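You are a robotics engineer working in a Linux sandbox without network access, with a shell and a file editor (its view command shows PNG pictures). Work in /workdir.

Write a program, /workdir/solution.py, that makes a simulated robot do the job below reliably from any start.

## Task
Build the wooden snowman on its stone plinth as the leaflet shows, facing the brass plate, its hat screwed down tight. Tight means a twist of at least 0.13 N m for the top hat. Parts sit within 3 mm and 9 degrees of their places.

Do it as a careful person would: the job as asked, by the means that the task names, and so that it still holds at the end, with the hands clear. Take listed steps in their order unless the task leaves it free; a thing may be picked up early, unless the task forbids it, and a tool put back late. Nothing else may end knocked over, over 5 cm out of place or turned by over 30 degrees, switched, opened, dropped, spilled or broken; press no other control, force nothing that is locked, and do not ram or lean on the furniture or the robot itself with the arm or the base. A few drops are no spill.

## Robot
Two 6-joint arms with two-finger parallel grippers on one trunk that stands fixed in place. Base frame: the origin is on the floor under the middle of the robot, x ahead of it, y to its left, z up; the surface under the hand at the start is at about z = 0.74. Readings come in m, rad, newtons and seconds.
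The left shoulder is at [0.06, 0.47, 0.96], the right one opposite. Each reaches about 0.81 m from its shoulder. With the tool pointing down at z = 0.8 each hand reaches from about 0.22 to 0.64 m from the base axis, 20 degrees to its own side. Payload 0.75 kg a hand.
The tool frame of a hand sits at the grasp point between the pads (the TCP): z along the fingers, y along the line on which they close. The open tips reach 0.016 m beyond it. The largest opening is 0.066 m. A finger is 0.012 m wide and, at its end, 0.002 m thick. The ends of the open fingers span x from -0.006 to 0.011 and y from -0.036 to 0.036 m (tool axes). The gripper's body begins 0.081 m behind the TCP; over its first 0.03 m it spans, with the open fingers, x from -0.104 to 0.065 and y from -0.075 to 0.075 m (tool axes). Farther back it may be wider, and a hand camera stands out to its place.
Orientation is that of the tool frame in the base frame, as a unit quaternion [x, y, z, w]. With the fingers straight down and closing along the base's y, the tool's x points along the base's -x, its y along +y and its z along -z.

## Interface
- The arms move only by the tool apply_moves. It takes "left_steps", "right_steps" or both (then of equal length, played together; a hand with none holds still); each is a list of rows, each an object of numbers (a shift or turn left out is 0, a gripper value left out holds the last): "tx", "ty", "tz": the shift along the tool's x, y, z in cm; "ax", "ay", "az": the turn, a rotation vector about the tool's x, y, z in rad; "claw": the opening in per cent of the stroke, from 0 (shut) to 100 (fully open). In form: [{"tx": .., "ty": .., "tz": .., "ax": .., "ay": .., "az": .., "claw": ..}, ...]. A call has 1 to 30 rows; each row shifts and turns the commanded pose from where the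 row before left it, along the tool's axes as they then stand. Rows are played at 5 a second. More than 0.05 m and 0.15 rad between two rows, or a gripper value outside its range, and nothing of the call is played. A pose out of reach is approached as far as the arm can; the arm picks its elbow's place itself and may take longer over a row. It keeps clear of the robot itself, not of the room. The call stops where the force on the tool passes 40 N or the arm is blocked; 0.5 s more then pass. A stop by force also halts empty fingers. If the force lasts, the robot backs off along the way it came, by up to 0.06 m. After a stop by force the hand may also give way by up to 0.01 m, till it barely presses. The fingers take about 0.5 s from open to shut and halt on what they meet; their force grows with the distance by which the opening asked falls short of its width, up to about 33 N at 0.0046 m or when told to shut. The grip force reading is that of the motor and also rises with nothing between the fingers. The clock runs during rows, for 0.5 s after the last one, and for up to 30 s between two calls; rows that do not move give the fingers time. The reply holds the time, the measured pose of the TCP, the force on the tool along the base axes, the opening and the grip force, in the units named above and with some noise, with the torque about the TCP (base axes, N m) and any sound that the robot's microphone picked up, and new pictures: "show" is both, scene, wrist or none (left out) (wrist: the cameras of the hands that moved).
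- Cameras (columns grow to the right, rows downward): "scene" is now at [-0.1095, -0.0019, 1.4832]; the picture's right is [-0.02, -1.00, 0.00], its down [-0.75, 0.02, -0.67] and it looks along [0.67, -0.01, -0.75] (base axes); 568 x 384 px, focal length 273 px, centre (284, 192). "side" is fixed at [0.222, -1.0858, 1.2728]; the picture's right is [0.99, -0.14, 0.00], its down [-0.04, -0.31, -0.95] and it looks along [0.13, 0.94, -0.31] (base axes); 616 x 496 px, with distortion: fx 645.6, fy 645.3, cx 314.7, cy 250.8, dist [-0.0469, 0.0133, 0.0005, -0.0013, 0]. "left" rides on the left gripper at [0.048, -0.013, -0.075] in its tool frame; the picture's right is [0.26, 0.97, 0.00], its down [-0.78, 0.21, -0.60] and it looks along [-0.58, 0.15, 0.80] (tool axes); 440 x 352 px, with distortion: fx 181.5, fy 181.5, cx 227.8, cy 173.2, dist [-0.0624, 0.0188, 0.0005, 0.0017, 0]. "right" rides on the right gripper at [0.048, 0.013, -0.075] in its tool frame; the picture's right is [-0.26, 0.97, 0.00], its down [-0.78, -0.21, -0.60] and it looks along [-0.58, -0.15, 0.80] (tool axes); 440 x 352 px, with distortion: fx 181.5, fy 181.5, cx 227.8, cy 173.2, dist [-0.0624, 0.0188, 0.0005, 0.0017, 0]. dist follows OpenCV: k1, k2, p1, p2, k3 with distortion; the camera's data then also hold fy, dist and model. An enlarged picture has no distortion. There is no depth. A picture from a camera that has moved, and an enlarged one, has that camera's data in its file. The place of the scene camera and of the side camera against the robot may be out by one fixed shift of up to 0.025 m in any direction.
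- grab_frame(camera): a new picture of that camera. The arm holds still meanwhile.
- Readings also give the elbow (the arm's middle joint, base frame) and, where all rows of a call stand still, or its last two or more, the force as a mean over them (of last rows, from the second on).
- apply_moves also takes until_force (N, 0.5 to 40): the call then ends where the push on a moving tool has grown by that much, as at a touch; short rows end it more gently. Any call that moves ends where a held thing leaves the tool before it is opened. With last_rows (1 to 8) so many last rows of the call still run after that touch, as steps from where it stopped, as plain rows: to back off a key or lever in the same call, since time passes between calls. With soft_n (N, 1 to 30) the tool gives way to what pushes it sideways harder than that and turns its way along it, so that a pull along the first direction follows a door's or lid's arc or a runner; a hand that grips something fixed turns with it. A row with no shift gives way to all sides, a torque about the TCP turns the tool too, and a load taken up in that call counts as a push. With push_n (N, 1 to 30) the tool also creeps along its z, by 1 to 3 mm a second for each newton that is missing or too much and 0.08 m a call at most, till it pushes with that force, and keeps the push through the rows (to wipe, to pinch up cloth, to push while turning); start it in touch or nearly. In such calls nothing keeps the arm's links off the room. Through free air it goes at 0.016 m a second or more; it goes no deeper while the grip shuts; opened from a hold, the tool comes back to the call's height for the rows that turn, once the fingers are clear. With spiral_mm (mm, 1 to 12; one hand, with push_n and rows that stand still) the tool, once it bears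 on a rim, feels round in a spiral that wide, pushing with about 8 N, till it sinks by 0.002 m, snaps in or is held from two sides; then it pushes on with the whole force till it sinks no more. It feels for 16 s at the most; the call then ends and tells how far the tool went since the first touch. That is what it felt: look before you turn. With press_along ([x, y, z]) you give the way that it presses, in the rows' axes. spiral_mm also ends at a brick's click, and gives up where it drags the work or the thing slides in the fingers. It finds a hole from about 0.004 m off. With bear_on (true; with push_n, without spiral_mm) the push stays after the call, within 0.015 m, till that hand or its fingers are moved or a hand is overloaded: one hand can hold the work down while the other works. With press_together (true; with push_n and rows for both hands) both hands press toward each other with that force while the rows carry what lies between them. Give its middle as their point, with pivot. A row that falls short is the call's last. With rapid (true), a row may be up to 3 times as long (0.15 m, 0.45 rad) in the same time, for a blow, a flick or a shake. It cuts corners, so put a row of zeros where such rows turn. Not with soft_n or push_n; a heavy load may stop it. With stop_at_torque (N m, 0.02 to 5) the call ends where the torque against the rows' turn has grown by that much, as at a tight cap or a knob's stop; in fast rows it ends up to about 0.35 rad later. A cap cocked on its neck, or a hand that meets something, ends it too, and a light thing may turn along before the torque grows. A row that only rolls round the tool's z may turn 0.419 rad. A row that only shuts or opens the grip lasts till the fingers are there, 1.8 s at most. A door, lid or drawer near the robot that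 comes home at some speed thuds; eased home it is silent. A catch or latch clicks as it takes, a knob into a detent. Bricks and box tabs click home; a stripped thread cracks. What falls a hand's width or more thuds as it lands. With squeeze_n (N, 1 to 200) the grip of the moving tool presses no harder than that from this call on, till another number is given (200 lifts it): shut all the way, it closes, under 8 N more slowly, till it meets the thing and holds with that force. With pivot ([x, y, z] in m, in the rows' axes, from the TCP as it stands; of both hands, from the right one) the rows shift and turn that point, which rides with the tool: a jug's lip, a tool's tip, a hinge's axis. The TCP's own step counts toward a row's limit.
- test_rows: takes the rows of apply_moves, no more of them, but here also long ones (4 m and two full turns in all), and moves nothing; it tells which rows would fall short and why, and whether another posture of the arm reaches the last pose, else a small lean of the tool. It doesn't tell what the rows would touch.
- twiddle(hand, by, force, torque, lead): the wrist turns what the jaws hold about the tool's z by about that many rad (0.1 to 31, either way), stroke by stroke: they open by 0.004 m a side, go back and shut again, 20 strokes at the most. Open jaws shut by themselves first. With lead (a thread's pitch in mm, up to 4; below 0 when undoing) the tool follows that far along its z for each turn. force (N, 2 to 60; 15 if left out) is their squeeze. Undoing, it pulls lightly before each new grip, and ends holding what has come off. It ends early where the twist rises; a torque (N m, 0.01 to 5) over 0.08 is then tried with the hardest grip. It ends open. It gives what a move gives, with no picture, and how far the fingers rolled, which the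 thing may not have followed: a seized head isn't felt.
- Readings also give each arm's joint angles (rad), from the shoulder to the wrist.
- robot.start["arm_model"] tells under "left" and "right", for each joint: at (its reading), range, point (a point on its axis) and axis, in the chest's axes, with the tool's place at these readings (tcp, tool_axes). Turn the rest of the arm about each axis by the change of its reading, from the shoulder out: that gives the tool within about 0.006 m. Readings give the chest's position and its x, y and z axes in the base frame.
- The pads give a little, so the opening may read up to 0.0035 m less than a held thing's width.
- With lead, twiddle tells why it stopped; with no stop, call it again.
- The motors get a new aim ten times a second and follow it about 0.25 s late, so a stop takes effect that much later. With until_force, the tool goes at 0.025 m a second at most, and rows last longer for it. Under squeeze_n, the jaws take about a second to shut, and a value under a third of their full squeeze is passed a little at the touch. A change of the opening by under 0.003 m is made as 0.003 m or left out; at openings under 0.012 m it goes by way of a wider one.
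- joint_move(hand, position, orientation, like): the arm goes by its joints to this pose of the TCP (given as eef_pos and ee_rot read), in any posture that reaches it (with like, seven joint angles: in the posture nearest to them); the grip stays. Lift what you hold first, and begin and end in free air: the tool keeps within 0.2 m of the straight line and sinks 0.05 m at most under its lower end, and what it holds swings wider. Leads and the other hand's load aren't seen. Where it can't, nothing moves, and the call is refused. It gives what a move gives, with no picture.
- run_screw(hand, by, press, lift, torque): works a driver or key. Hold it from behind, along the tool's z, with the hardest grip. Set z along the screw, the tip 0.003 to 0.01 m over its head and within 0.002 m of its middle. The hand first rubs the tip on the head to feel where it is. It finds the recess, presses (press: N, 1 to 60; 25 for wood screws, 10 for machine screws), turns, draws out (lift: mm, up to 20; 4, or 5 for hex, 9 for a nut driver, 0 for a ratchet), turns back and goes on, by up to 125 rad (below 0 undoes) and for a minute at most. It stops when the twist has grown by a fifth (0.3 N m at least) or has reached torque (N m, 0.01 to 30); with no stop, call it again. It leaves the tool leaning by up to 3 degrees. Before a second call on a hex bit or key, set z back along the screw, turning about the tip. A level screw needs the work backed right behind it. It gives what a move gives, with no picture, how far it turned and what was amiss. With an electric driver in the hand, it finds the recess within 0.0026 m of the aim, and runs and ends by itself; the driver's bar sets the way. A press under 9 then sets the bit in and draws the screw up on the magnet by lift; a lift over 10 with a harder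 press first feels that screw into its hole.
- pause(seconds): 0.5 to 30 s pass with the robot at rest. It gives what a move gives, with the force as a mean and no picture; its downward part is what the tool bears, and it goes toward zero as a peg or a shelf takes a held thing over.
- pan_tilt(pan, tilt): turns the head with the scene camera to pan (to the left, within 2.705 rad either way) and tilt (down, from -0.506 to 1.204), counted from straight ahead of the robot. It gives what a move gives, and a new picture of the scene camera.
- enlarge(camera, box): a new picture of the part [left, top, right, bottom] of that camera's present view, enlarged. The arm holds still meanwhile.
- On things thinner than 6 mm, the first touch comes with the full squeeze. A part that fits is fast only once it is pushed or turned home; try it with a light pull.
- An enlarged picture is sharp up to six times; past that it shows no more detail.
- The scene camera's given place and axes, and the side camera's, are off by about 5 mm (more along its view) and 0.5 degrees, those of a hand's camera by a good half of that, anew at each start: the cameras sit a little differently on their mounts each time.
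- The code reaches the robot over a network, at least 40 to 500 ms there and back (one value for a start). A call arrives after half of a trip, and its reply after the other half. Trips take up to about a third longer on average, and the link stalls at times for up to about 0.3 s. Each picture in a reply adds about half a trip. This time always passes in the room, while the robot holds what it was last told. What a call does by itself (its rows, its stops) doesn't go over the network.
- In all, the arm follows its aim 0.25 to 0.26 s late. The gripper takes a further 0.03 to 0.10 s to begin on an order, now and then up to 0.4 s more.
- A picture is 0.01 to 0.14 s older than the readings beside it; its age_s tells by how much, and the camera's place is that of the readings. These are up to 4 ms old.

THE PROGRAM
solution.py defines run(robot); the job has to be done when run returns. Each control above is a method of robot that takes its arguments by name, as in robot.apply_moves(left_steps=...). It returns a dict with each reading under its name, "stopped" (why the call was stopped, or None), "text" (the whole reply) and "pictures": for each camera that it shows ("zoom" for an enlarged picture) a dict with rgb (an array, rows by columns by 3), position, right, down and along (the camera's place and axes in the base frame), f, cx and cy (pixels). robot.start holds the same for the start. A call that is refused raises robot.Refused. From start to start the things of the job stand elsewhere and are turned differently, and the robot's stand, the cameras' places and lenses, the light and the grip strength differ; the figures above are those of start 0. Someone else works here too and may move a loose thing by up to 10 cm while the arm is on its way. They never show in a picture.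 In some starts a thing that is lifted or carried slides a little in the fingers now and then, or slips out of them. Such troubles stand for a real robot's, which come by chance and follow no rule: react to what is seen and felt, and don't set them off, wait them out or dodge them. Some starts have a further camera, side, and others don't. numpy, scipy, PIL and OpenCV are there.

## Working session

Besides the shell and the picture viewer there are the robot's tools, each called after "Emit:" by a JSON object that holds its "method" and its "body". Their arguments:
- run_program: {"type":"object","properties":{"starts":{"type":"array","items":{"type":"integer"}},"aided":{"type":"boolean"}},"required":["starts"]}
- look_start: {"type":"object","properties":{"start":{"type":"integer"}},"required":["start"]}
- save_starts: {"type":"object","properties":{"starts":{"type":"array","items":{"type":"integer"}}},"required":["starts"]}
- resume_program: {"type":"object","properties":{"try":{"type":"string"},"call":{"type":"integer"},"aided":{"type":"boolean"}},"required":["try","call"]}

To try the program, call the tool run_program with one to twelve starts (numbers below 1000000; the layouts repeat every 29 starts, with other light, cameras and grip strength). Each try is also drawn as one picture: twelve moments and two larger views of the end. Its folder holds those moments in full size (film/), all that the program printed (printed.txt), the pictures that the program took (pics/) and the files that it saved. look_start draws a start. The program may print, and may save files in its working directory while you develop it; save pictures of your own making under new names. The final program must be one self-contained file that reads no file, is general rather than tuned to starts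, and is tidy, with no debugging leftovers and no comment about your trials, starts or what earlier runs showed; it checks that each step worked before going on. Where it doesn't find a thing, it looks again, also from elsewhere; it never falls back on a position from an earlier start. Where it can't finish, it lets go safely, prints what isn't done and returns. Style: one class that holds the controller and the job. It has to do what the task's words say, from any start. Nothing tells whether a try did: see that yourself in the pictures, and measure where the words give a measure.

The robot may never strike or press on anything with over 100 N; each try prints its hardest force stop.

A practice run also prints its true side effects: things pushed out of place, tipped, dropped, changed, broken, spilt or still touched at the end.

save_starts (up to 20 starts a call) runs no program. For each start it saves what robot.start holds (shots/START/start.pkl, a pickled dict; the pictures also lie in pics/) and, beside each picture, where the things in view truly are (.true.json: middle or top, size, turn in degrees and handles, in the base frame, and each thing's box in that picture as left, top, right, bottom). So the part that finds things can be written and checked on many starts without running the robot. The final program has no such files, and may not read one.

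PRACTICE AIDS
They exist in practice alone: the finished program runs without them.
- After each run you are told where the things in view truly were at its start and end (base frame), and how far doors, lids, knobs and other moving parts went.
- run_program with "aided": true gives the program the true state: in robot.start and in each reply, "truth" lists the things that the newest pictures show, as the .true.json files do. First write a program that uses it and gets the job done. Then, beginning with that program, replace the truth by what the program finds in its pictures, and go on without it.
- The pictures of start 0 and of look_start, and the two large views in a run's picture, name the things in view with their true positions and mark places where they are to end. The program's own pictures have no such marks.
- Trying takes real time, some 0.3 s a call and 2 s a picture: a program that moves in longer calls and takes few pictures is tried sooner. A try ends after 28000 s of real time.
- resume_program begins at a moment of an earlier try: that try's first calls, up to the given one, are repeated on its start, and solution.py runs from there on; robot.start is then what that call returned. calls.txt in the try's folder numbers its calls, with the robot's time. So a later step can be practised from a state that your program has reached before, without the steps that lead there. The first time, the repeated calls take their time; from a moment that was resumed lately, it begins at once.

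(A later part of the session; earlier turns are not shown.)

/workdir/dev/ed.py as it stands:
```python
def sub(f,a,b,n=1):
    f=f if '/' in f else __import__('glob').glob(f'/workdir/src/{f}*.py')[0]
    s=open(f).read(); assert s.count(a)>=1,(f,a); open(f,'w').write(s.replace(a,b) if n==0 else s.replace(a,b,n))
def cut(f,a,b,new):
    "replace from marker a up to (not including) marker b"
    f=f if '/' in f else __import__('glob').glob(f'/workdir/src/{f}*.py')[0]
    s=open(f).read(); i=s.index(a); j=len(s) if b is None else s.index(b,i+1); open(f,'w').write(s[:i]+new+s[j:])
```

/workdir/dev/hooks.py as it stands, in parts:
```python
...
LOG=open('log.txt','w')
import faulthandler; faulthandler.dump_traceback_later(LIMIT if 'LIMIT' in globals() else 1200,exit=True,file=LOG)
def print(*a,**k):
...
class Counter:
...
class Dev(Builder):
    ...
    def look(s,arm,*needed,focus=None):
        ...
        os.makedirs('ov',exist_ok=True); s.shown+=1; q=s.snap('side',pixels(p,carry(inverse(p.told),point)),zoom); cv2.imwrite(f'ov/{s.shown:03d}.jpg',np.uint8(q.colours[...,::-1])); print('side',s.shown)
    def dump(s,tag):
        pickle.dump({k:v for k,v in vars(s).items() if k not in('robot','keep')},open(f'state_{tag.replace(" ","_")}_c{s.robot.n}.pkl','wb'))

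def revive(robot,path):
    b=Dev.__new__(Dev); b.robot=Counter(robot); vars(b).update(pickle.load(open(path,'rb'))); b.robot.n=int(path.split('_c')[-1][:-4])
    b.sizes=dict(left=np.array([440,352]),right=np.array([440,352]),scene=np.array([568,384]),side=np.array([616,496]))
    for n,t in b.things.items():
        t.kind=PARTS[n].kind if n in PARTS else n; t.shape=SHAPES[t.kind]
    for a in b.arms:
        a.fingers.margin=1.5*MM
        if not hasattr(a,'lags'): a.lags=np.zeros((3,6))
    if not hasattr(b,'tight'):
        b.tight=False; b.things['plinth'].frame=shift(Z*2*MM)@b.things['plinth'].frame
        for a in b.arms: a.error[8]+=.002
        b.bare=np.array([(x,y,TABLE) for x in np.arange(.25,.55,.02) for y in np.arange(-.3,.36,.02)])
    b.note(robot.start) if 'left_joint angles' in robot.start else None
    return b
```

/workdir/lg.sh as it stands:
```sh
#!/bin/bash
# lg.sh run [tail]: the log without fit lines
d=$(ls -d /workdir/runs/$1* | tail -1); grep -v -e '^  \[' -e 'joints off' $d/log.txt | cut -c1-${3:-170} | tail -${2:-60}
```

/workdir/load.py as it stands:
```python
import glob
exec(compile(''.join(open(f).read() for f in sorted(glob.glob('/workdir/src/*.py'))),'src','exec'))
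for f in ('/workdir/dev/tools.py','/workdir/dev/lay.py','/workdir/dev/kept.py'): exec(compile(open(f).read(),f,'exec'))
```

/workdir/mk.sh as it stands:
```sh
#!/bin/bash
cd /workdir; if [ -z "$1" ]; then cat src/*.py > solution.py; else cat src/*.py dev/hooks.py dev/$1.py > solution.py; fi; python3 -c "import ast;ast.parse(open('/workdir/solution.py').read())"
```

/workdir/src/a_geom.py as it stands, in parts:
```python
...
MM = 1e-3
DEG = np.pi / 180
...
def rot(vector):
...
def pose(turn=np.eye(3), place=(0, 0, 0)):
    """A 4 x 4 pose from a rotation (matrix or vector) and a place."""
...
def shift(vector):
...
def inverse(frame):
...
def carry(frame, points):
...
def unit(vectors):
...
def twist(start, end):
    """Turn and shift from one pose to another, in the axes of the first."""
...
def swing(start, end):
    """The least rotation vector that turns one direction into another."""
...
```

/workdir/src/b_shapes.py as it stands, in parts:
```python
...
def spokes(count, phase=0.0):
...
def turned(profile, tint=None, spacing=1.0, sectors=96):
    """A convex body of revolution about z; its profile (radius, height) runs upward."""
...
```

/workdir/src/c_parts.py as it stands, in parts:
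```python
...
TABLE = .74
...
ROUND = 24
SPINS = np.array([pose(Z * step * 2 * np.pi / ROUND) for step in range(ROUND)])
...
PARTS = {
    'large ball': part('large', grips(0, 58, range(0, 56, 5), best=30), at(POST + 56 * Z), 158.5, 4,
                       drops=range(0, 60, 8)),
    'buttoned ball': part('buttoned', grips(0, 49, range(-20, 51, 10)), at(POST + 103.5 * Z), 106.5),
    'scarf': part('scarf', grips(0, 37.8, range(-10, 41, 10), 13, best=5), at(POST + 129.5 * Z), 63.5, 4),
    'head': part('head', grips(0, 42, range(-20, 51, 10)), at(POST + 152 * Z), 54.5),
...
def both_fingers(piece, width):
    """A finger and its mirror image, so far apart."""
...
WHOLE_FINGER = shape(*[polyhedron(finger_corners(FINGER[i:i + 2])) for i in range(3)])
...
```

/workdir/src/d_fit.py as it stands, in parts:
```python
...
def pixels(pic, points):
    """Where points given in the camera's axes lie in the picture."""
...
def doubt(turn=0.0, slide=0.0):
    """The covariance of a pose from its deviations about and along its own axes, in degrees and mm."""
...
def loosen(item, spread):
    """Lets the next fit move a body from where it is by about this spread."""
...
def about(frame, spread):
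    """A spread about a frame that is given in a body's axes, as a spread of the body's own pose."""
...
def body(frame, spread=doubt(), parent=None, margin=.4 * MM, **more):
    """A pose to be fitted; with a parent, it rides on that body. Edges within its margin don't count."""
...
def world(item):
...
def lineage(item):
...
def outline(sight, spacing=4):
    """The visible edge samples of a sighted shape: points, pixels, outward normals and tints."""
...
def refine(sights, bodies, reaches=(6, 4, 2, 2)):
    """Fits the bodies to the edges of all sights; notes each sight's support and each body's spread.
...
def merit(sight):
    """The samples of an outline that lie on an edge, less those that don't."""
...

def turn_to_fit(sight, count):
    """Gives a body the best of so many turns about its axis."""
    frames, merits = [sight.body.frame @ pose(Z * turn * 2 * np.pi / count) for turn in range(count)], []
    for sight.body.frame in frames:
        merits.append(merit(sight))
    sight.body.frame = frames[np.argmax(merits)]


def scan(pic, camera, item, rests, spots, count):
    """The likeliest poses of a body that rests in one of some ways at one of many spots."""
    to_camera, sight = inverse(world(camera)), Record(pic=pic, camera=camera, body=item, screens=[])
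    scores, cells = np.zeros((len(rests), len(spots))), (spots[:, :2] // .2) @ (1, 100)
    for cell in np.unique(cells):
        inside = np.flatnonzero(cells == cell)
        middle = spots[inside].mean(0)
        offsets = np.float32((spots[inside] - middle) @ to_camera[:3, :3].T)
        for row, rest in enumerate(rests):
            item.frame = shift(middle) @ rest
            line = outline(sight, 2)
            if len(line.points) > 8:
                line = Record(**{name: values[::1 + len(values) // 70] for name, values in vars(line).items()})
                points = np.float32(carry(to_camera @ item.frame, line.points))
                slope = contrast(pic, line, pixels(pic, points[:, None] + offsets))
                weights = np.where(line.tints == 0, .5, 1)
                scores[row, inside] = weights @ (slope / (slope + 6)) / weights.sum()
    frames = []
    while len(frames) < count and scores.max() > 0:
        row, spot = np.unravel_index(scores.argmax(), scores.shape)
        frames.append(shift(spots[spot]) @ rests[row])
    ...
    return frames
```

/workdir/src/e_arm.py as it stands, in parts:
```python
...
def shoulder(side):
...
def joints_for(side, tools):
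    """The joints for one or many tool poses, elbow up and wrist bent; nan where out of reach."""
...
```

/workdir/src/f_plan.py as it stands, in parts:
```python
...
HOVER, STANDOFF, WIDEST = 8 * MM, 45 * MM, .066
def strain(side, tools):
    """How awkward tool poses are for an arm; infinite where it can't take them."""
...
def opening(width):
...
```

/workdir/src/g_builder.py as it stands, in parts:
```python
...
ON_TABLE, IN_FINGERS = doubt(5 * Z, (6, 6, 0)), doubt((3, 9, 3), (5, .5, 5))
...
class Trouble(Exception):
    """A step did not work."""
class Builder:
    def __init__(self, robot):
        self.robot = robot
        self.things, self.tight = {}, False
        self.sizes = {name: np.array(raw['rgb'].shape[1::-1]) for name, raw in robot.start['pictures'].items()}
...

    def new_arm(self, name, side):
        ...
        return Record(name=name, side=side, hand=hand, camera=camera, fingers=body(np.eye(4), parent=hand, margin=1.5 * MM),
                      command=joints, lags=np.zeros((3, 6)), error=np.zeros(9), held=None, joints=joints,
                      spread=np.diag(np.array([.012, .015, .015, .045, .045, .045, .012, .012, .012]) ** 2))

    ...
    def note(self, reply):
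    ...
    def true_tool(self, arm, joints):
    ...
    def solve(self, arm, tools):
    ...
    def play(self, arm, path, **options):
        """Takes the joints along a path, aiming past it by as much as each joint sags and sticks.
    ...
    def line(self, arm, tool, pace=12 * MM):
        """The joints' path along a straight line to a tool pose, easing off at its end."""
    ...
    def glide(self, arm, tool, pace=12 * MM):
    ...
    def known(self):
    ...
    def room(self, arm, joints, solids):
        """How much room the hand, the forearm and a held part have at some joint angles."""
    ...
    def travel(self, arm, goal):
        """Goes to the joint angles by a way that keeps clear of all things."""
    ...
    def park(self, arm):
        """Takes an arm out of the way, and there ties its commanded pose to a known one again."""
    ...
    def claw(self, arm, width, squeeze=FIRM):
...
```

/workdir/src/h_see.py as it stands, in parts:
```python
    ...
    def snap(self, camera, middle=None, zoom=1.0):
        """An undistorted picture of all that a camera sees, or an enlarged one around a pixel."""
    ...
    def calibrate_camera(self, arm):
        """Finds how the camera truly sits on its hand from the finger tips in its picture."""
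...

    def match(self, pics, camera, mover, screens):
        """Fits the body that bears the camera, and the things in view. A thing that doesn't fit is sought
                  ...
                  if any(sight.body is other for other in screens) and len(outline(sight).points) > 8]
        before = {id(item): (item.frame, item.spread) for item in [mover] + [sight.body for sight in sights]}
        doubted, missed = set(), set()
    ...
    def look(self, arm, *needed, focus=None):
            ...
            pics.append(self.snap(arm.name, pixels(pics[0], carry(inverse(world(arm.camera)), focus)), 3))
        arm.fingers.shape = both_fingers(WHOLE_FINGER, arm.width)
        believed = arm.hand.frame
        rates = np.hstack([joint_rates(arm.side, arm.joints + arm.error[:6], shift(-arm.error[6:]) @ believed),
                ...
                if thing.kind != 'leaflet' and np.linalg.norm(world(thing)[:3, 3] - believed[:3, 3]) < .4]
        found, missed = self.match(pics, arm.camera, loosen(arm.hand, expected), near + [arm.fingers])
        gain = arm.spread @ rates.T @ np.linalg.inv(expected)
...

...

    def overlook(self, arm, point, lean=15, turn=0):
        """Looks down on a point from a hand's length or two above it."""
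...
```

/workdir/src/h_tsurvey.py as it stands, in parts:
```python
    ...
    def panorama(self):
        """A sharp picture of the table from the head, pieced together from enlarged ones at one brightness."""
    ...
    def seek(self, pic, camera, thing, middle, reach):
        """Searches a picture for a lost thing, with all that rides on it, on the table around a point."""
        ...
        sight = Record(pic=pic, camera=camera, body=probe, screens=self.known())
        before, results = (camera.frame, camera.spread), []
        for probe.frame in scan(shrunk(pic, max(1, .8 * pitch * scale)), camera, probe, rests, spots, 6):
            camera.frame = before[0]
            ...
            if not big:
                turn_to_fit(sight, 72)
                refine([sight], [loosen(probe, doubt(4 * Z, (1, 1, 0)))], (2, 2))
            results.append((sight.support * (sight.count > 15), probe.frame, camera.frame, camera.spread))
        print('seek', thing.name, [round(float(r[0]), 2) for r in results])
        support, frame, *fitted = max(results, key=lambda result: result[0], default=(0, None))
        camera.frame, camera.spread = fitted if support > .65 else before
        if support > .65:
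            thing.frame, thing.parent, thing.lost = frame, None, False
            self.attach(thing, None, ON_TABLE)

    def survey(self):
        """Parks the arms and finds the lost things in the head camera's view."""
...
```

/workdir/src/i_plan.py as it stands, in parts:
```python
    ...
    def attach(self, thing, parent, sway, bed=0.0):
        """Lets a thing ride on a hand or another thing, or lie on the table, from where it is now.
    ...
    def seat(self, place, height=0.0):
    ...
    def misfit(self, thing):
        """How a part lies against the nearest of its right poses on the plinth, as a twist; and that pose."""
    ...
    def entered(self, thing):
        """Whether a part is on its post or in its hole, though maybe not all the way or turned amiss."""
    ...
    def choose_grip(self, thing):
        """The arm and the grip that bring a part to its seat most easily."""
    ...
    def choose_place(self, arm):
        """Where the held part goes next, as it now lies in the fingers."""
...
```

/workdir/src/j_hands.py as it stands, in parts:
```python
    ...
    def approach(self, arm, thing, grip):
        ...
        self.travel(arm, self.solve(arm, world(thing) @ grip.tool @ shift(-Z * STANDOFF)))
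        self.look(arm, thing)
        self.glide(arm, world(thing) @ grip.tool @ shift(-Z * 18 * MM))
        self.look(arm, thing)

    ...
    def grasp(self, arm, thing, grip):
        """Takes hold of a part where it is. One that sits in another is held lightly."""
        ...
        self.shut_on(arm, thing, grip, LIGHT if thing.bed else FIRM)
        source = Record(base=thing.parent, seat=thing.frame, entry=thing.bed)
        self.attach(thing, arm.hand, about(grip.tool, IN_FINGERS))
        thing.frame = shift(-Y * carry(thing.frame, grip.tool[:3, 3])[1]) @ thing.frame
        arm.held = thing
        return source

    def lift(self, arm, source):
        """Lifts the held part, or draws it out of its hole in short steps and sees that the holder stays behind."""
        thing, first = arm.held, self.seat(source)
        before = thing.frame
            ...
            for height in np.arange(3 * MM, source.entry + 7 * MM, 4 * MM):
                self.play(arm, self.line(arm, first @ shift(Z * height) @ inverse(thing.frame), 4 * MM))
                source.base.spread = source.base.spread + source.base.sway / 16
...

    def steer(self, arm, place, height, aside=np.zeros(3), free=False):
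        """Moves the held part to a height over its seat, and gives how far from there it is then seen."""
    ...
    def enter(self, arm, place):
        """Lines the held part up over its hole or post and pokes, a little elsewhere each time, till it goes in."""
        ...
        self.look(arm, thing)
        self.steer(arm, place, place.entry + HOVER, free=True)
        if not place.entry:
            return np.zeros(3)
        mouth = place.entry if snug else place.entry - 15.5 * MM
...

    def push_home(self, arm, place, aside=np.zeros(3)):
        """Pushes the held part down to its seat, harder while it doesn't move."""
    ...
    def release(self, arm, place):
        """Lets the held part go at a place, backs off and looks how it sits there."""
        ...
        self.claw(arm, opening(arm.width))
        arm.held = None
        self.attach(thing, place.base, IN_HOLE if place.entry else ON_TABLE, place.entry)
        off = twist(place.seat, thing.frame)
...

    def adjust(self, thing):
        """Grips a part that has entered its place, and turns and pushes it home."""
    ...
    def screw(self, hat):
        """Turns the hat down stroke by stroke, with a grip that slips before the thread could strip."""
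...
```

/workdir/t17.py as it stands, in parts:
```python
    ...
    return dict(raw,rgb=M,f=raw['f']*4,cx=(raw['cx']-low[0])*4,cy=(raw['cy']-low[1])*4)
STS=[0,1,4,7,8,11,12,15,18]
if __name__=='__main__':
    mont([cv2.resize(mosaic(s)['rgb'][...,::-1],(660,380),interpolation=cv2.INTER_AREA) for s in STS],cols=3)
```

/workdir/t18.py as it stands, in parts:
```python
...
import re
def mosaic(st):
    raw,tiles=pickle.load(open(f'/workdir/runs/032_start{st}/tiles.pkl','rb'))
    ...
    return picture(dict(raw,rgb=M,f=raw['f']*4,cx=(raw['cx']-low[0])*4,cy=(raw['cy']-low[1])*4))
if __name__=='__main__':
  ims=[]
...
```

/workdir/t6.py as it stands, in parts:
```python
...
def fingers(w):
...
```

```bash
cd /workdir; python3 - <<'EOF'
s=open('t18.py').read(); m=s[s.index('def mosaic'):s.index("if __name__==")]
open('dev/mos.py','w').write("STS=[0,1,4,7,8,11,12,15,18]\n"+m)
s=open('t19.py').read().split('\n',1)[1]
open('t19.py','w').write("exec(open('/workdir/load.py').read()); exec(open('/workdir/dev/mos.py').read())\n"+s)
EOF
timeout 560 python3 t19.py 0 11 15
```

```text
seek plinth [0.99, 0.52, 0.29, 0.28, 0.22, 0.19]
seek block [0.78, 0.37, 0.68, 0.31, 0.2, 0.45]
seek leaflet [0.98, 1.0, 1.0, 0.28, 0.33, 0.36]
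seek large ball [1.0, 1.0, 0.39, 0.46, 0.36, 0.43]
seek buttoned ball [0.46, 0.96, 0.5, 0.5, 0.43, 0.96]
seek scarf [0.87, 0.88, 0.58, 0.32, 0.25, 0.38]
seek head [0.97, 0.47, 0.41, 0.33, 0.47, 0.31]
seek hat [0.89, 0.89, 0.39, 0.34, 0.35, 0.29]
0 time 20.1 dz 0.0184
      plinth [  3. -19.] 0;      large ball [  6. -17.] -4;      buttoned ball [  6. -17.] 0;      head [  6. -18.] -1;      scarf [  6. -19.] -1;      hat [  6. -19.] 0;      block [  2. -19.] -1;
seek plinth [0.96, 0.32, 0.76, 0.39, 0.33, 0.33]
seek block [0.8, 0.8, 0.33, 0.51, 0.27, 0.21]
seek leaflet [1.0, 1.0, 1.0, 1.0, 1.0, 1.0]
seek large ball [0.48, 0.42, 0.61, 0.94, 0.45, 0.53]
seek buttoned ball [0.99, 0.49, 0.35, 0.49, 0.4, 0.52]
seek scarf [0.88, 0.86, 0.42, 0.52, 0.49, 0.46]
seek head [0.97, 0.53, 0.98, 0.48, 0.51, 0.58]
seek hat [0.88, 0.86, 0.38, 0.37, 0.0, 0.35]
11 time 20.2 dz 0.0008
      plinth [13. -6.] 1;      large ball [15. -5.] 10;      buttoned ball [15. -5.] -1;      head [16. -4.] 1;      scarf [15. -5.] 2;      hat [17. -4.] 0;      block [17. -6.] 1;
seek plinth [0.98, 0.65, 0.39, 0.28, 0.33, 0.26]
seek block [0.76, 0.77, 0.38, 0.43, 0.27, 0.22]
seek leaflet [0.26, 0.71, 1.0, 0.24, 1.0, 1.0]
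seek large ball [0.97, 0.98, 0.5, 0.42, 0.31, 0.5]
seek buttoned ball [0.95, 0.47, 0.93, 0.42, 0.51, 0.54]
seek scarf [0.87, 0.89, 0.74, 0.67, 0.0, 0.0]
seek head [0.94, 0.96, 0.62, 0.0, 0.0, 0.5]
seek hat [0.9, 0.94, 0.39, 0.43, 0.33, 0.37]
15 time 20.4 dz 0.0049
      plinth [12.  5.] 0;      large ball [10.  5.] 2;      buttoned ball [10.  5.] -1;      head [11.  5.] 5;      scarf [10.  5.] 4;      hat [10.  5.] 0;      block [10.  5.] 0;
```

```bash
cd /workdir; cat > /tmp/e.py <<'EOF'
exec(open('/workdir/dev/ed.py').read())
cut('d_','def turn_to_fit','def scan(','''def turn_to_fit(sight, period):
    """Gives a body the best of its turns about its axis; those a period apart look alike."""
    frames, merits = [sight.body.frame @ pose(Z * turn) for turn in np.arange(-period / 2, period / 2, 5 * DEG)], []
    for sight.body.frame in frames:
        merits.append(merit(sight))
    sight.body.frame = frames[np.argmax(merits)]
    refine([sight], [loosen(sight.body, doubt(3 * Z, .3 * (X + Y)))], (3, 2))


''')
sub('h_t',"""                turn_to_fit(sight, 72)
                refine([sight], [loosen(probe, doubt(4 * Z, (1, 1, 0)))], (2, 2))
""","""                turn_to_fit(sight, 2 * np.pi / PARTS[thing.name].turns)
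""")
sub('h_t',"spots, 6):","spots, 12):")
sub('h_t',"""camera.frame, camera.spread))
""","""camera.frame, camera.spread))
            if results[-1][0] > .9:
                break
""")
sub('h_t',"""            self.attach(thing, None, ON_TABLE)
""","""            self.attach(thing, None, ON_TABLE)
            thing.spread = doubt((1 if big else 4) * Z, (1.5, 1.5, 0))
""")
cut('h_t',"    def survey(self):",None,'''    def bare_table(self, pic):
        """The spots around which the head camera sees nothing but table."""
        spots = np.stack(np.meshgrid(np.arange(.26, .56, .02), np.arange(-.34, .35, .02), TABLE), -1).reshape(-1, 3)
        around = np.vstack([spokes(24) * radius for radius in (.01, .025, .04, .055)])
        places = pixels(pic, carry(inverse(world(self.head)), spots[:, None] + around))
        columns, rows = np.moveaxis(np.clip(np.rint(places), 0, pic.size - 1).astype(int), -1, 0)
        colours = np.log(pic.colours[rows, columns] + 10)
        even = np.ptp(colours, axis=1).max(1) < .25
        plain = np.abs(colours.mean(1) - np.median(colours[even], axis=(0, 1))).max(1) < .2 if even.any() else even
        vacated = [(*thing.frame[:2, 3], TABLE) for thing in self.known() if thing.name in PARTS and thing.parent is None]
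        return np.vstack([spots[even & plain], *vacated])

    def survey(self):
        """Parks the arms, checks in the head camera's view what stands on the table, and seeks what is lost."""
        for arm in self.arms:
            self.park(arm)
        pic = self.panorama()
        if self.head is None:
            self.head = body(pic.told, about(pose(pic.told[:3, :3].T), doubt((.4, .4, 0), (0, 0, 14))))
        else:
            loosen(self.head, doubt(.1, 2))
            standing_things = [thing for thing in self.known() if thing.parent is None]
            for name in self.match([pic], self.head, self.head, standing_things, self.known())[1]:
                self.things[name].lost = True
        for thing in self.things.values():
            if thing.lost:
                self.seek(pic, self.head, thing, *((.72, 0), (.16, .35)) if thing.kind == 'leaflet' else ((.45, 0), (.25, .5)))
        self.bare = np.vstack([self.bare, self.bare_table(pic)])

    def seek_by_hand(self, thing):
        """Seeks a lost thing with a hand's camera: around its last place, and then all over the table."""
        for middle in [thing.frame[:2, 3]] * (thing.frame[2, 3] > 0) + [(x, y) for y in (0, .25, -.25) for x in (.52, .33)]:
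            try:
                arm = self.vantage(np.r_[middle, TABLE], Z, .34)
            except Trouble:
                continue
            self.look(arm)
            self.seek(self.snap(arm.name), arm.camera, thing, middle, (.14, .16))
            if not thing.lost:
                return
        raise Trouble(f'the {thing.name} is nowhere to be seen')

''')
sub('h_t',"before, results = (camera.frame, camera.spread), []","before, results = (camera.frame, camera.spread * (camera is self.head)), []")
cut('h_see',"    def match(self","        before = {id",'''    def match(self, pics, camera, mover, things, screens):
        """Fits the body that bears the camera, and the things in view. A thing that doesn't fit is sought
        farther off, and then left out. Gives the names of the things that fit and of those that don't."""
        sights = [sight for sight in self.sights(pics[0], camera, things, screens) if len(outline(sight).points) > 8]
''')
sub('h_see',"loosen(arm.hand, expected), near + [arm.fingers])","loosen(arm.hand, expected), near, near + [arm.fingers])")
sub('h_see',"""        arm.fingers.shape = both_fingers(WHOLE_FINGER, arm.width)
""","""        arm.fingers.shape, arm.view = both_fingers(WHOLE_FINGER, arm.width), pics[-1]
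""")
cut('h_see',"    def overlook(",None,'''    def check_turn(self, arm, thing):
        """Finds anew, in the picture that a hand last took, how a part is turned about its axis."""
        turn_to_fit(self.sights(arm.view, arm.camera, [thing], self.known() + [arm.fingers])[0], 2 * np.pi / PARTS[thing.name].turns)

    def vantage(self, point, direction, distance, arms=None):
        """Brings an empty hand's camera to look at a point from about a direction, and gives its arm."""
        rays = [(0, direction)] + [(tilt, rot(swing(Z, direction) + 1e-9) @ rot(spoke * tilt * DEG) @ Z)
                                   for tilt in (15, 30, 45) for spoke in spokes(8)]
        options = []
        for arm, (tilt, ray) in itertools.product([arm for arm in arms or self.arms if not arm.held], rays):
            gaze = pose(swing(Z, unit((-.3, 0, .95))), arm.camera.frame[:3, 3])
            tools = pose(swing(Z, -ray + 1e-9), point + ray * distance) @ SPINS @ inverse(gaze)
            ways = np.abs(joints_for(arm.side, tools) - arm.joints).max(1)
            options += [(cost, arm, tool) for cost, tool in zip(strain(arm.side, tools) + tilt / 15 + ways / 4, tools) if cost < np.inf]
        solids = self.solids()
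        for _, arm, tool in sorted(options, key=lambda option: option[0]):
            if self.room(arm, joints_for(arm.side, tool) - arm.error[:6], solids) > min(.035, distance / 9):
                self.use(arm)
                self.claw(arm, WIDEST)
                self.travel(arm, self.solve(arm, tool))
                return arm
        raise Trouble('no hand can look there')

''')
sub('g_',"self.things, self.tight = {}, False","self.things, self.head, self.bare, self.tight = {}, None, np.zeros((0, 3)), False")
sub('g_',"held=None, joints=joints,","held=None, place=None, joints=joints,")
sub('g_',".045, .012, .012, .012]",".045, .014, .014, .01]")
sub('j_',"""        self.look(arm, thing)
        self.glide(arm, world(thing) @ grip.tool @ shift(-Z * 18 * MM))""","""        self.look(arm, thing, focus=carry(world(thing), grip.tool[:3, 3]))
        if thing.parent is None and PARTS[thing.name].turns < ROUND:
            self.check_turn(arm, thing)
        off = twist(arm.hand.frame, world(thing) @ grip.tool @ shift(-Z * STANDOFF))
        print('approach', off / np.repeat([DEG, MM], 3))
        if np.linalg.norm(off[:3]) > 20 * DEG:
            raise Trouble(f'the {thing.name} is turned another way')
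        self.glide(arm, world(thing) @ grip.tool @ shift(-Z * 18 * MM))""")
sub('j_',"""        source = Record(base=thing.parent, seat=thing.frame, entry=thing.bed)
""","""        arm.place = Record(base=thing.parent, seat=thing.frame, entry=thing.bed)
""")
sub('j_',"""        arm.held = thing
        return source

    def lift(self, arm, source):""","""        arm.held = thing

    def lift(self, arm):""")
cut('j_',"        thing, first = arm.held, self.seat(source)","                self.play(arm, self.line(arm, first","""        thing, source = arm.held, arm.place
        first, before = self.seat(source), thing.frame
        if source.entry:
            lowest = twist(first, world(thing))[5]
            for height in np.arange(lowest + 3 * MM, source.entry + 7 * MM, (4 if source.entry < .04 else 30) * MM):
""")
sub('j_',"""        self.look(arm, thing)
        print('in hand'""","""        arm.place = None
        self.look(arm, thing)
        print('in hand'""")
sub('j_',"""        self.steer(arm, place, place.entry + HOVER, free=True)
""","""        self.steer(arm, place, place.entry + HOVER, free=True)
        arm.place = place
""")
sub('j_',"        arm.held = None\n","        arm.held = arm.place = None\n")
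EOF
python3 /tmp/e.py
cat > src/k_job.py <<'EOF'
    # ------------------------------------------------------------ the job

    def use(self, arm):
        for other in self.arms:
            if other is not arm:
                self.park(other)

    def prepare(self):
        """Finds the things, and how far each arm's readings are off."""
        self.survey()
        for arm in self.arms:
            print('camera', self.calibrate_camera(arm))
        for name in ('plinth', 'block'):
            if self.things[name].lost:
                self.seek_by_hand(self.things[name])
        middle = (world(self.things['plinth'])[:3, 3] + world(self.things['block'])[:3, 3]) / 2
        for arm in self.arms:
            toward = unit((shoulder(arm.side) - middle) * (1, 1, 0))
            for aside, turn in ((.05, 0), (.1, -50)):
                self.vantage(middle + Y * arm.side * aside, unit(Z + .45 * rot(Z * turn * arm.side * DEG) @ toward), .36, [arm])
                self.look(arm)
        offset = np.mean([arm.error[6:] for arm in self.arms], axis=0) * (1, 1, 0)
        print('offset', offset, [arm.error for arm in self.arms])
        for item in [self.head] + [thing for thing in self.known() if thing.parent is None]:
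            item.frame = shift(-offset) @ item.frame
        self.bare -= offset
        for arm in self.arms:
            arm.error[6:] -= offset
            arm.hand.frame = self.true_tool(arm, arm.joints)

    def seated(self, thing):
        """Whether a part is at its place; the hat may still be up on its thread."""
        off = self.misfit(thing)[0]
        if thing.kind == 'hat' and not self.tight:
            off[5] = max(off[5] - PARTS['hat'].drops[0], 0)
        print('MISFIT', thing.name, off / np.repeat([DEG, MM], 3))
        turn = (4 if thing.kind == 'arm' else 7) * DEG
        return np.linalg.norm(off[:2]) < 7 * DEG and abs(off[2]) < turn and np.linalg.norm(off[3:]) < 2.2 * MM

    def recover(self):
        """Backs the hands off after a step has failed, and sees anew where everything is."""
        for arm in self.arms:
            if arm.held and arm.width < 4 * MM:
                print('DROPPED', arm.held.name)
                self.attach(arm.held, None, ON_TABLE)
                arm.held.lost, arm.held, arm.place = True, None, None
            if arm.held and arm.place:
                self.lift(arm)
            elif not arm.held and self.room(arm, arm.joints, self.solids()) < 15 * MM:
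                self.claw(arm, opening(arm.width))
                self.glide(arm, arm.hand.frame @ shift(-Z * STANDOFF))
        self.survey()

    def advance(self, thing):
        """Takes the next step toward having a part at its place. Tells whether it is there."""
        holder = next((arm for arm in self.arms if arm.held is thing), None)
        if holder:
            place = self.choose_place(holder)
            self.push_home(holder, place, self.enter(holder, place))
            self.release(holder, place)
        elif any(item.lost for item in lineage(thing)):
            self.seek_by_hand(next(item for item in lineage(thing) if item.lost))
        elif not self.entered(thing):
            arm, grip = self.choose_grip(thing)
            self.grasp(arm, thing, grip)
            self.lift(arm)
        elif not self.seated(thing):
            self.adjust(thing)
        elif thing.kind == 'hat' and not self.tight:
            self.screw(thing)
            self.tight = True
        else:
            return True
        return False

    def mount(self, name):
        """Brings a part to its place, and starts afresh when a step fails."""
        failed = False
        for _ in range(16):
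            try:
                if failed:
                    self.recover()
                failed = False
                if self.advance(self.things[name]):
                    return
            except Trouble as trouble:
                print(f'Trouble with the {name}: {trouble}')
                failed = True
        raise Trouble(f'the {name} is not in its place')

    def inspect(self, thing):
        """Looks at a mitten along its arm, where its thumb shows best how it is turned."""
        point = carry(world(thing), 51 * MM * Z)
        arm = self.vantage(point, world(thing)[:3, 2], .15)
        thing.spread = thing.spread + doubt(8 * Z)
        self.look(arm, thing, focus=point)
        self.check_turn(arm, thing)

    def build(self):
        self.prepare()
        for name in PARTS:
            self.mount(name)
            self.dump(name)
        for _ in range(3):
            right = True
            for name in ('left arm', 'right arm'):
                self.inspect(self.things[name])
                if not self.seated(self.things[name]):
                    right = False
                    self.mount(name)
            if right:
                break
        for arm in self.arms:
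            self.park(arm)
EOF
cat > dev/full.py <<'EOF'
def run(robot):
    b=Dev(Counter(robot)); t0=time.time()
    try: b.build()
    except Exception: print(traceback.format_exc())
    print('END',time.time()-t0,[n for n in PARTS if not b.seated(b.things[n])],b.tight)
EOF
sed -i 's/else 1200,exit/else 2400,exit/' dev/hooks.py
python3 - <<'EOF'
exec(open('/workdir/dev/ed.py').read())
h='/workdir/dev/hooks.py'
cut(h,"    if not hasattr(b,'tight')","    b.note(robot.start)","")
sub(h,"        pickle.dump({k:v","        for a in s.arms: a.view=None\n        pickle.dump({k:v")
sub(h,"    def dump(s","""    def prepare(s):
        Builder.prepare(s); s.dump('prep')
    def mount(s,name):
        print('=====',name,'c',s.robot.n,'t',round(s.robot.last['time']) if 'time' in s.robot.last else ''); Builder.mount(s,name)
    def recover(s):
        s.dump('trouble'); Builder.recover(s)
    def dump(s""")
EOF
./mk.sh full
```

```text
(no output)
```

Emit:
{"method": "run_program", "body": {"starts": [3]}}

```text
start 3: the program ran to its end; ended at 403 s after 242 calls; force stops 0; side effects: none; picture: runs/033_start3/film.png
truly, at the start (base frame, m): stone plinth middle [0.304, 0.054, 0.834], turned -107.0 degrees; large snowball middle [0.369, 0.303, 0.766], turned 71.0 degrees; buttoned snowball middle [0.474, 0.246, 0.762], turned -30.0 degrees; snowman head middle [0.468, 0.166, 0.758], turned 30.0 degrees; scarf ring middle [0.332, 0.214, 0.744], turned -99.0 degrees; earmuff band middle [0.383, -0.178, 0.783], turned -106.0 degrees; carrot nose middle [0.267, -0.109, 0.788], turned -106.0 degrees; mitten arm middle [0.343, -0.13, 0.784], turned -106.0 degrees; mitten arm middle [0.324, -0.198, 0.784], turned -106.0 degrees; toy broom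 middle [0.442, -0.159, 0.806], turned -106.0 degrees; tall fir tree middle [0.425, -0.226, 0.798], turned -106.0 degrees; top hat middle [0.241, 0.249, 0.756], turned 83.0 degrees; trimmings block middle [0.358, -0.171, 0.771], turned -106.0 degrees; leaflet middle [0.625, -0.026, 0.873], turned -94.0 degrees; big white pom-pom middle [0.48, -0.507, 0.778], turned -90.0 degrees; big red pom-pom middle [0.545, -0.507, 0.778], turned -90.0 degrees
truly, at the end (base frame, m): stone plinth middle [0.394, 0.029, 0.834], turned -106.0 degrees; large snowball middle [0.369, 0.303, 0.766], turned 71.0 degrees; buttoned snowball middle [0.474, 0.246, 0.762], turned -30.0 degrees; snowman head middle [0.468, 0.166, 0.758], turned 30.0 degrees; scarf ring middle [0.332, 0.214, 0.744], turned -99.0 degrees; earmuff band middle [0.383, -0.178, 0.783], turned -106.0 degrees; carrot nose middle [0.267, -0.109, 0.788], turned -106.0 degrees; mitten arm middle [0.343, -0.13, 0.784], turned -106.0 degrees; mitten arm middle [0.324, -0.198, 0.784], turned -106.0 degrees; toy broom middle [0.442, -0.159, 0.806], turned -106.0 degrees; tall fir tree middle [0.425, -0.226, 0.798], turned -106.0 degrees; top hat middle [0.241, 0.249, 0.756], turned 83.0 degrees; big white pom-pom middle [0.48, -0.507, 0.778], turned -90.0 degrees; big green pom-pom middle [0.48, -0.573, 0.778], turned -90.0 degrees; big red pom-pom middle [0.545, -0.507, 0.778], turned -90.0 degrees; leaflet middle [0.625, -0.026, 0.873], turned -94.0 degrees
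```

```bash
cd /workdir; ./lg.sh 033 80 220; wc -l src/*.py dev/*.py
```

```text
seek hat [0.73, 0.74, 0.32, 0.0, 0.38, 0.0, 0.32, 0.29, 0.36, 0.41, 0.36, 0.33]
camera True
camera True
offset [-0.01 -0.    0.  ] [array([ 0.02,  0.01, -0.  , -0.05,  0.03, -0.04, -0.  , -0.  ,  0.  ]), array([ 0.  ,  0.  ,  0.  , -0.06,  0.01,  0.05, -0.01,  0.  ,  0.  ])]
===== large ball c 27 t 
PLAN large ball 2.582510856408963 left 50.00000000000001 0.058
approach [34.82  0.36 29.13 -6.57 28.79  7.97]
Trouble with the large ball: the large ball is turned another way
seek plinth [0.91]
PLAN large ball 2.582947432898468 left 50.00000000000001 0.058
approach [30.57  0.34 25.73 -6.06 26.07  5.01]
Trouble with the large ball: the large ball is turned another way
PLAN large ball 2.5829210691858195 left 50.00000000000001 0.058
approach [33.77  0.29 28.38 -6.94 26.69  6.96]
Trouble with the large ball: the large ball is turned another way
PLAN large ball 2.5829380837625595 left 50.00000000000001 0.058
approach [19.45  0.14 16.1  -1.63 16.71  3.15]
Trouble with the large ball: the large ball is turned another way
PLAN large ball 2.5829007510089377 left 50.00000000000001 0.058
approach [34.23  0.09 28.93 -7.3  27.4   7.82]
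Trouble with the large ball: the large ball is turned another way
PLAN large ball 2.582894480701151 left 50.00000000000001 0.058
approach [26.71 -0.22 22.64 -3.97 21.97  5.31]
Trouble with the large ball: the large ball is turned another way
PLAN large ball 2.5828972956985385 left 50.00000000000001 0.058
approach [26.54  0.25 22.57 -4.21 22.1   4.54]
Trouble with the large ball: the large ball is turned another way
PLAN large ball 2.5828786704340714 left 50.00000000000001 0.058
approach [34.44 -0.07 28.64 -7.44 26.67  8.23]
Trouble with the large ball: the large ball is turned another way
PLAN large ball 2.582883368131316 left 50.00000000000001 0.058
approach [30.84  0.4  25.86 -5.75 25.93  6.13]
Trouble with the large ball: the large ball is turned another way
PLAN large ball 2.5828870715128325 left 50.00000000000001 0.058
approach [34.49  0.02 29.02 -7.13 27.13  7.91]
Trouble with the large ball: the large ball is turned another way
PLAN large ball 2.5828743344390466 left 50.00000000000001 0.058
approach [30.51  0.03 25.83 -5.21 25.4   6.06]
Trouble with the large ball: the large ball is turned another way
PLAN large ball 2.582858286481357 left 50.00000000000001 0.058
approach [30.91  0.25 25.65 -5.42 24.77  6.97]
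Trouble with the large ball: the large ball is turned another way
PLAN large ball 2.582848461683317 left 50.00000000000001 0.058
approach [26.68 -0.04 22.77 -3.64 22.54  5.3 ]
Trouble with the large ball: the large ball is turned another way
PLAN large ball 2.5828614539945174 left 50.00000000000001 0.058
approach [30.66  0.14 25.77 -5.09 26.02  6.56]
Trouble with the large ball: the large ball is turned another way
PLAN large ball 2.5828457321859064 left 50.00000000000001 0.058
approach [34.39 -0.25 29.16 -7.16 26.46  8.7 ]
Trouble with the large ball: the large ball is turned another way
PLAN large ball 2.5828438138717758 left 50.00000000000001 0.058
approach [34.56  0.28 28.86 -5.8  27.75  8.13]
Trouble with the large ball: the large ball is turned another way
Traceback (most recent call last):
  File "solution.py", line 1671, in run
    try: b.build()
         ~~~~~~~^^
  File "solution.py", line 1587, in build
    self.mount(name)
    ~~~~~~~~~~^^^^^^
  File "solution.py", line 1652, in mount
    print('=====',name,'c',s.robot.n,'t',round(s.robot.last['time']) if 'time' in s.robot.last else ''); Builder.mount(s,name)
                                                                                                         ~~~~~~~~~~~~~^^^^^^^^
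  File "solution.py", line 1574, in mount
    raise Trouble(f'the {name} is not in its place')
<run_path>.Trouble: the large ball is not in its place

MISFIT large ball [  0.     0.   -15.39 256.24 115.29 -32.  ]
MISFIT buttoned ball [   0.      0.     77.39 -230.96    1.1   -84.  ]
MISFIT scarf [   0.      0.      5.56 -125.36  160.68 -127.  ]
MISFIT head [   0.      0.    136.82 -152.59   18.53 -136.  ]
MISFIT nose [  10.24    0.84    0.    167.56 -117.79   45.65]
MISFIT left arm [  0.25 -59.65   1.22 199.37 -16.81 146.71]
MISFIT right arm [   1.17   60.31    0.4     2.42  -17.85 -202.59]
MISFIT earmuffs [   0.52   -0.42    1.44  201.03   33.01 -116.01]
MISFIT hat [  0.     0.     0.    33.74 276.78   0.  ]
MISFIT tree [  0.26   0.82   0.   167.05 136.26  -8.05]
MISFIT broom [  0.56   0.65   0.   233.06 135.18  -8.03]
END 256.7784025669098 ['large ball', 'buttoned ball', 'scarf', 'head', 'nose', 'left arm', 'right arm', 'earmuffs', 'hat', 'tree', 'broom'] False
    76 src/a_geom.py
   176 src/b_shapes.py
   147 src/c_parts.py
   243 src/d_fit.py
    70 src/e_arm.py
    69 src/f_plan.py
   169 src/g_builder.py
   105 src/h_see.py
    94 src/h_tsurvey.py
   129 src/i_plan.py
   207 src/j_hands.py
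   114 src/k_job.py
    57 dev/base.py
    36 dev/ctl.py
    22 dev/e1.py
     5 dev/e10.py
    16 dev/e11.py
    16 dev/e2.py
    14 dev/e3.py
    24 dev/e4.py
    11 dev/e5.py
     5 dev/e6.py
    12 dev/e7.py
     9 dev/e8.py
    31 dev/e9.py
     7 dev/ed.py
     5 dev/full.py
    69 dev/hooks.py
     9 dev/kept.py
    14 dev/lay.py
    10 dev/mos.py
    16 dev/rect.py
    82 dev/tools.py
  2069 total
```

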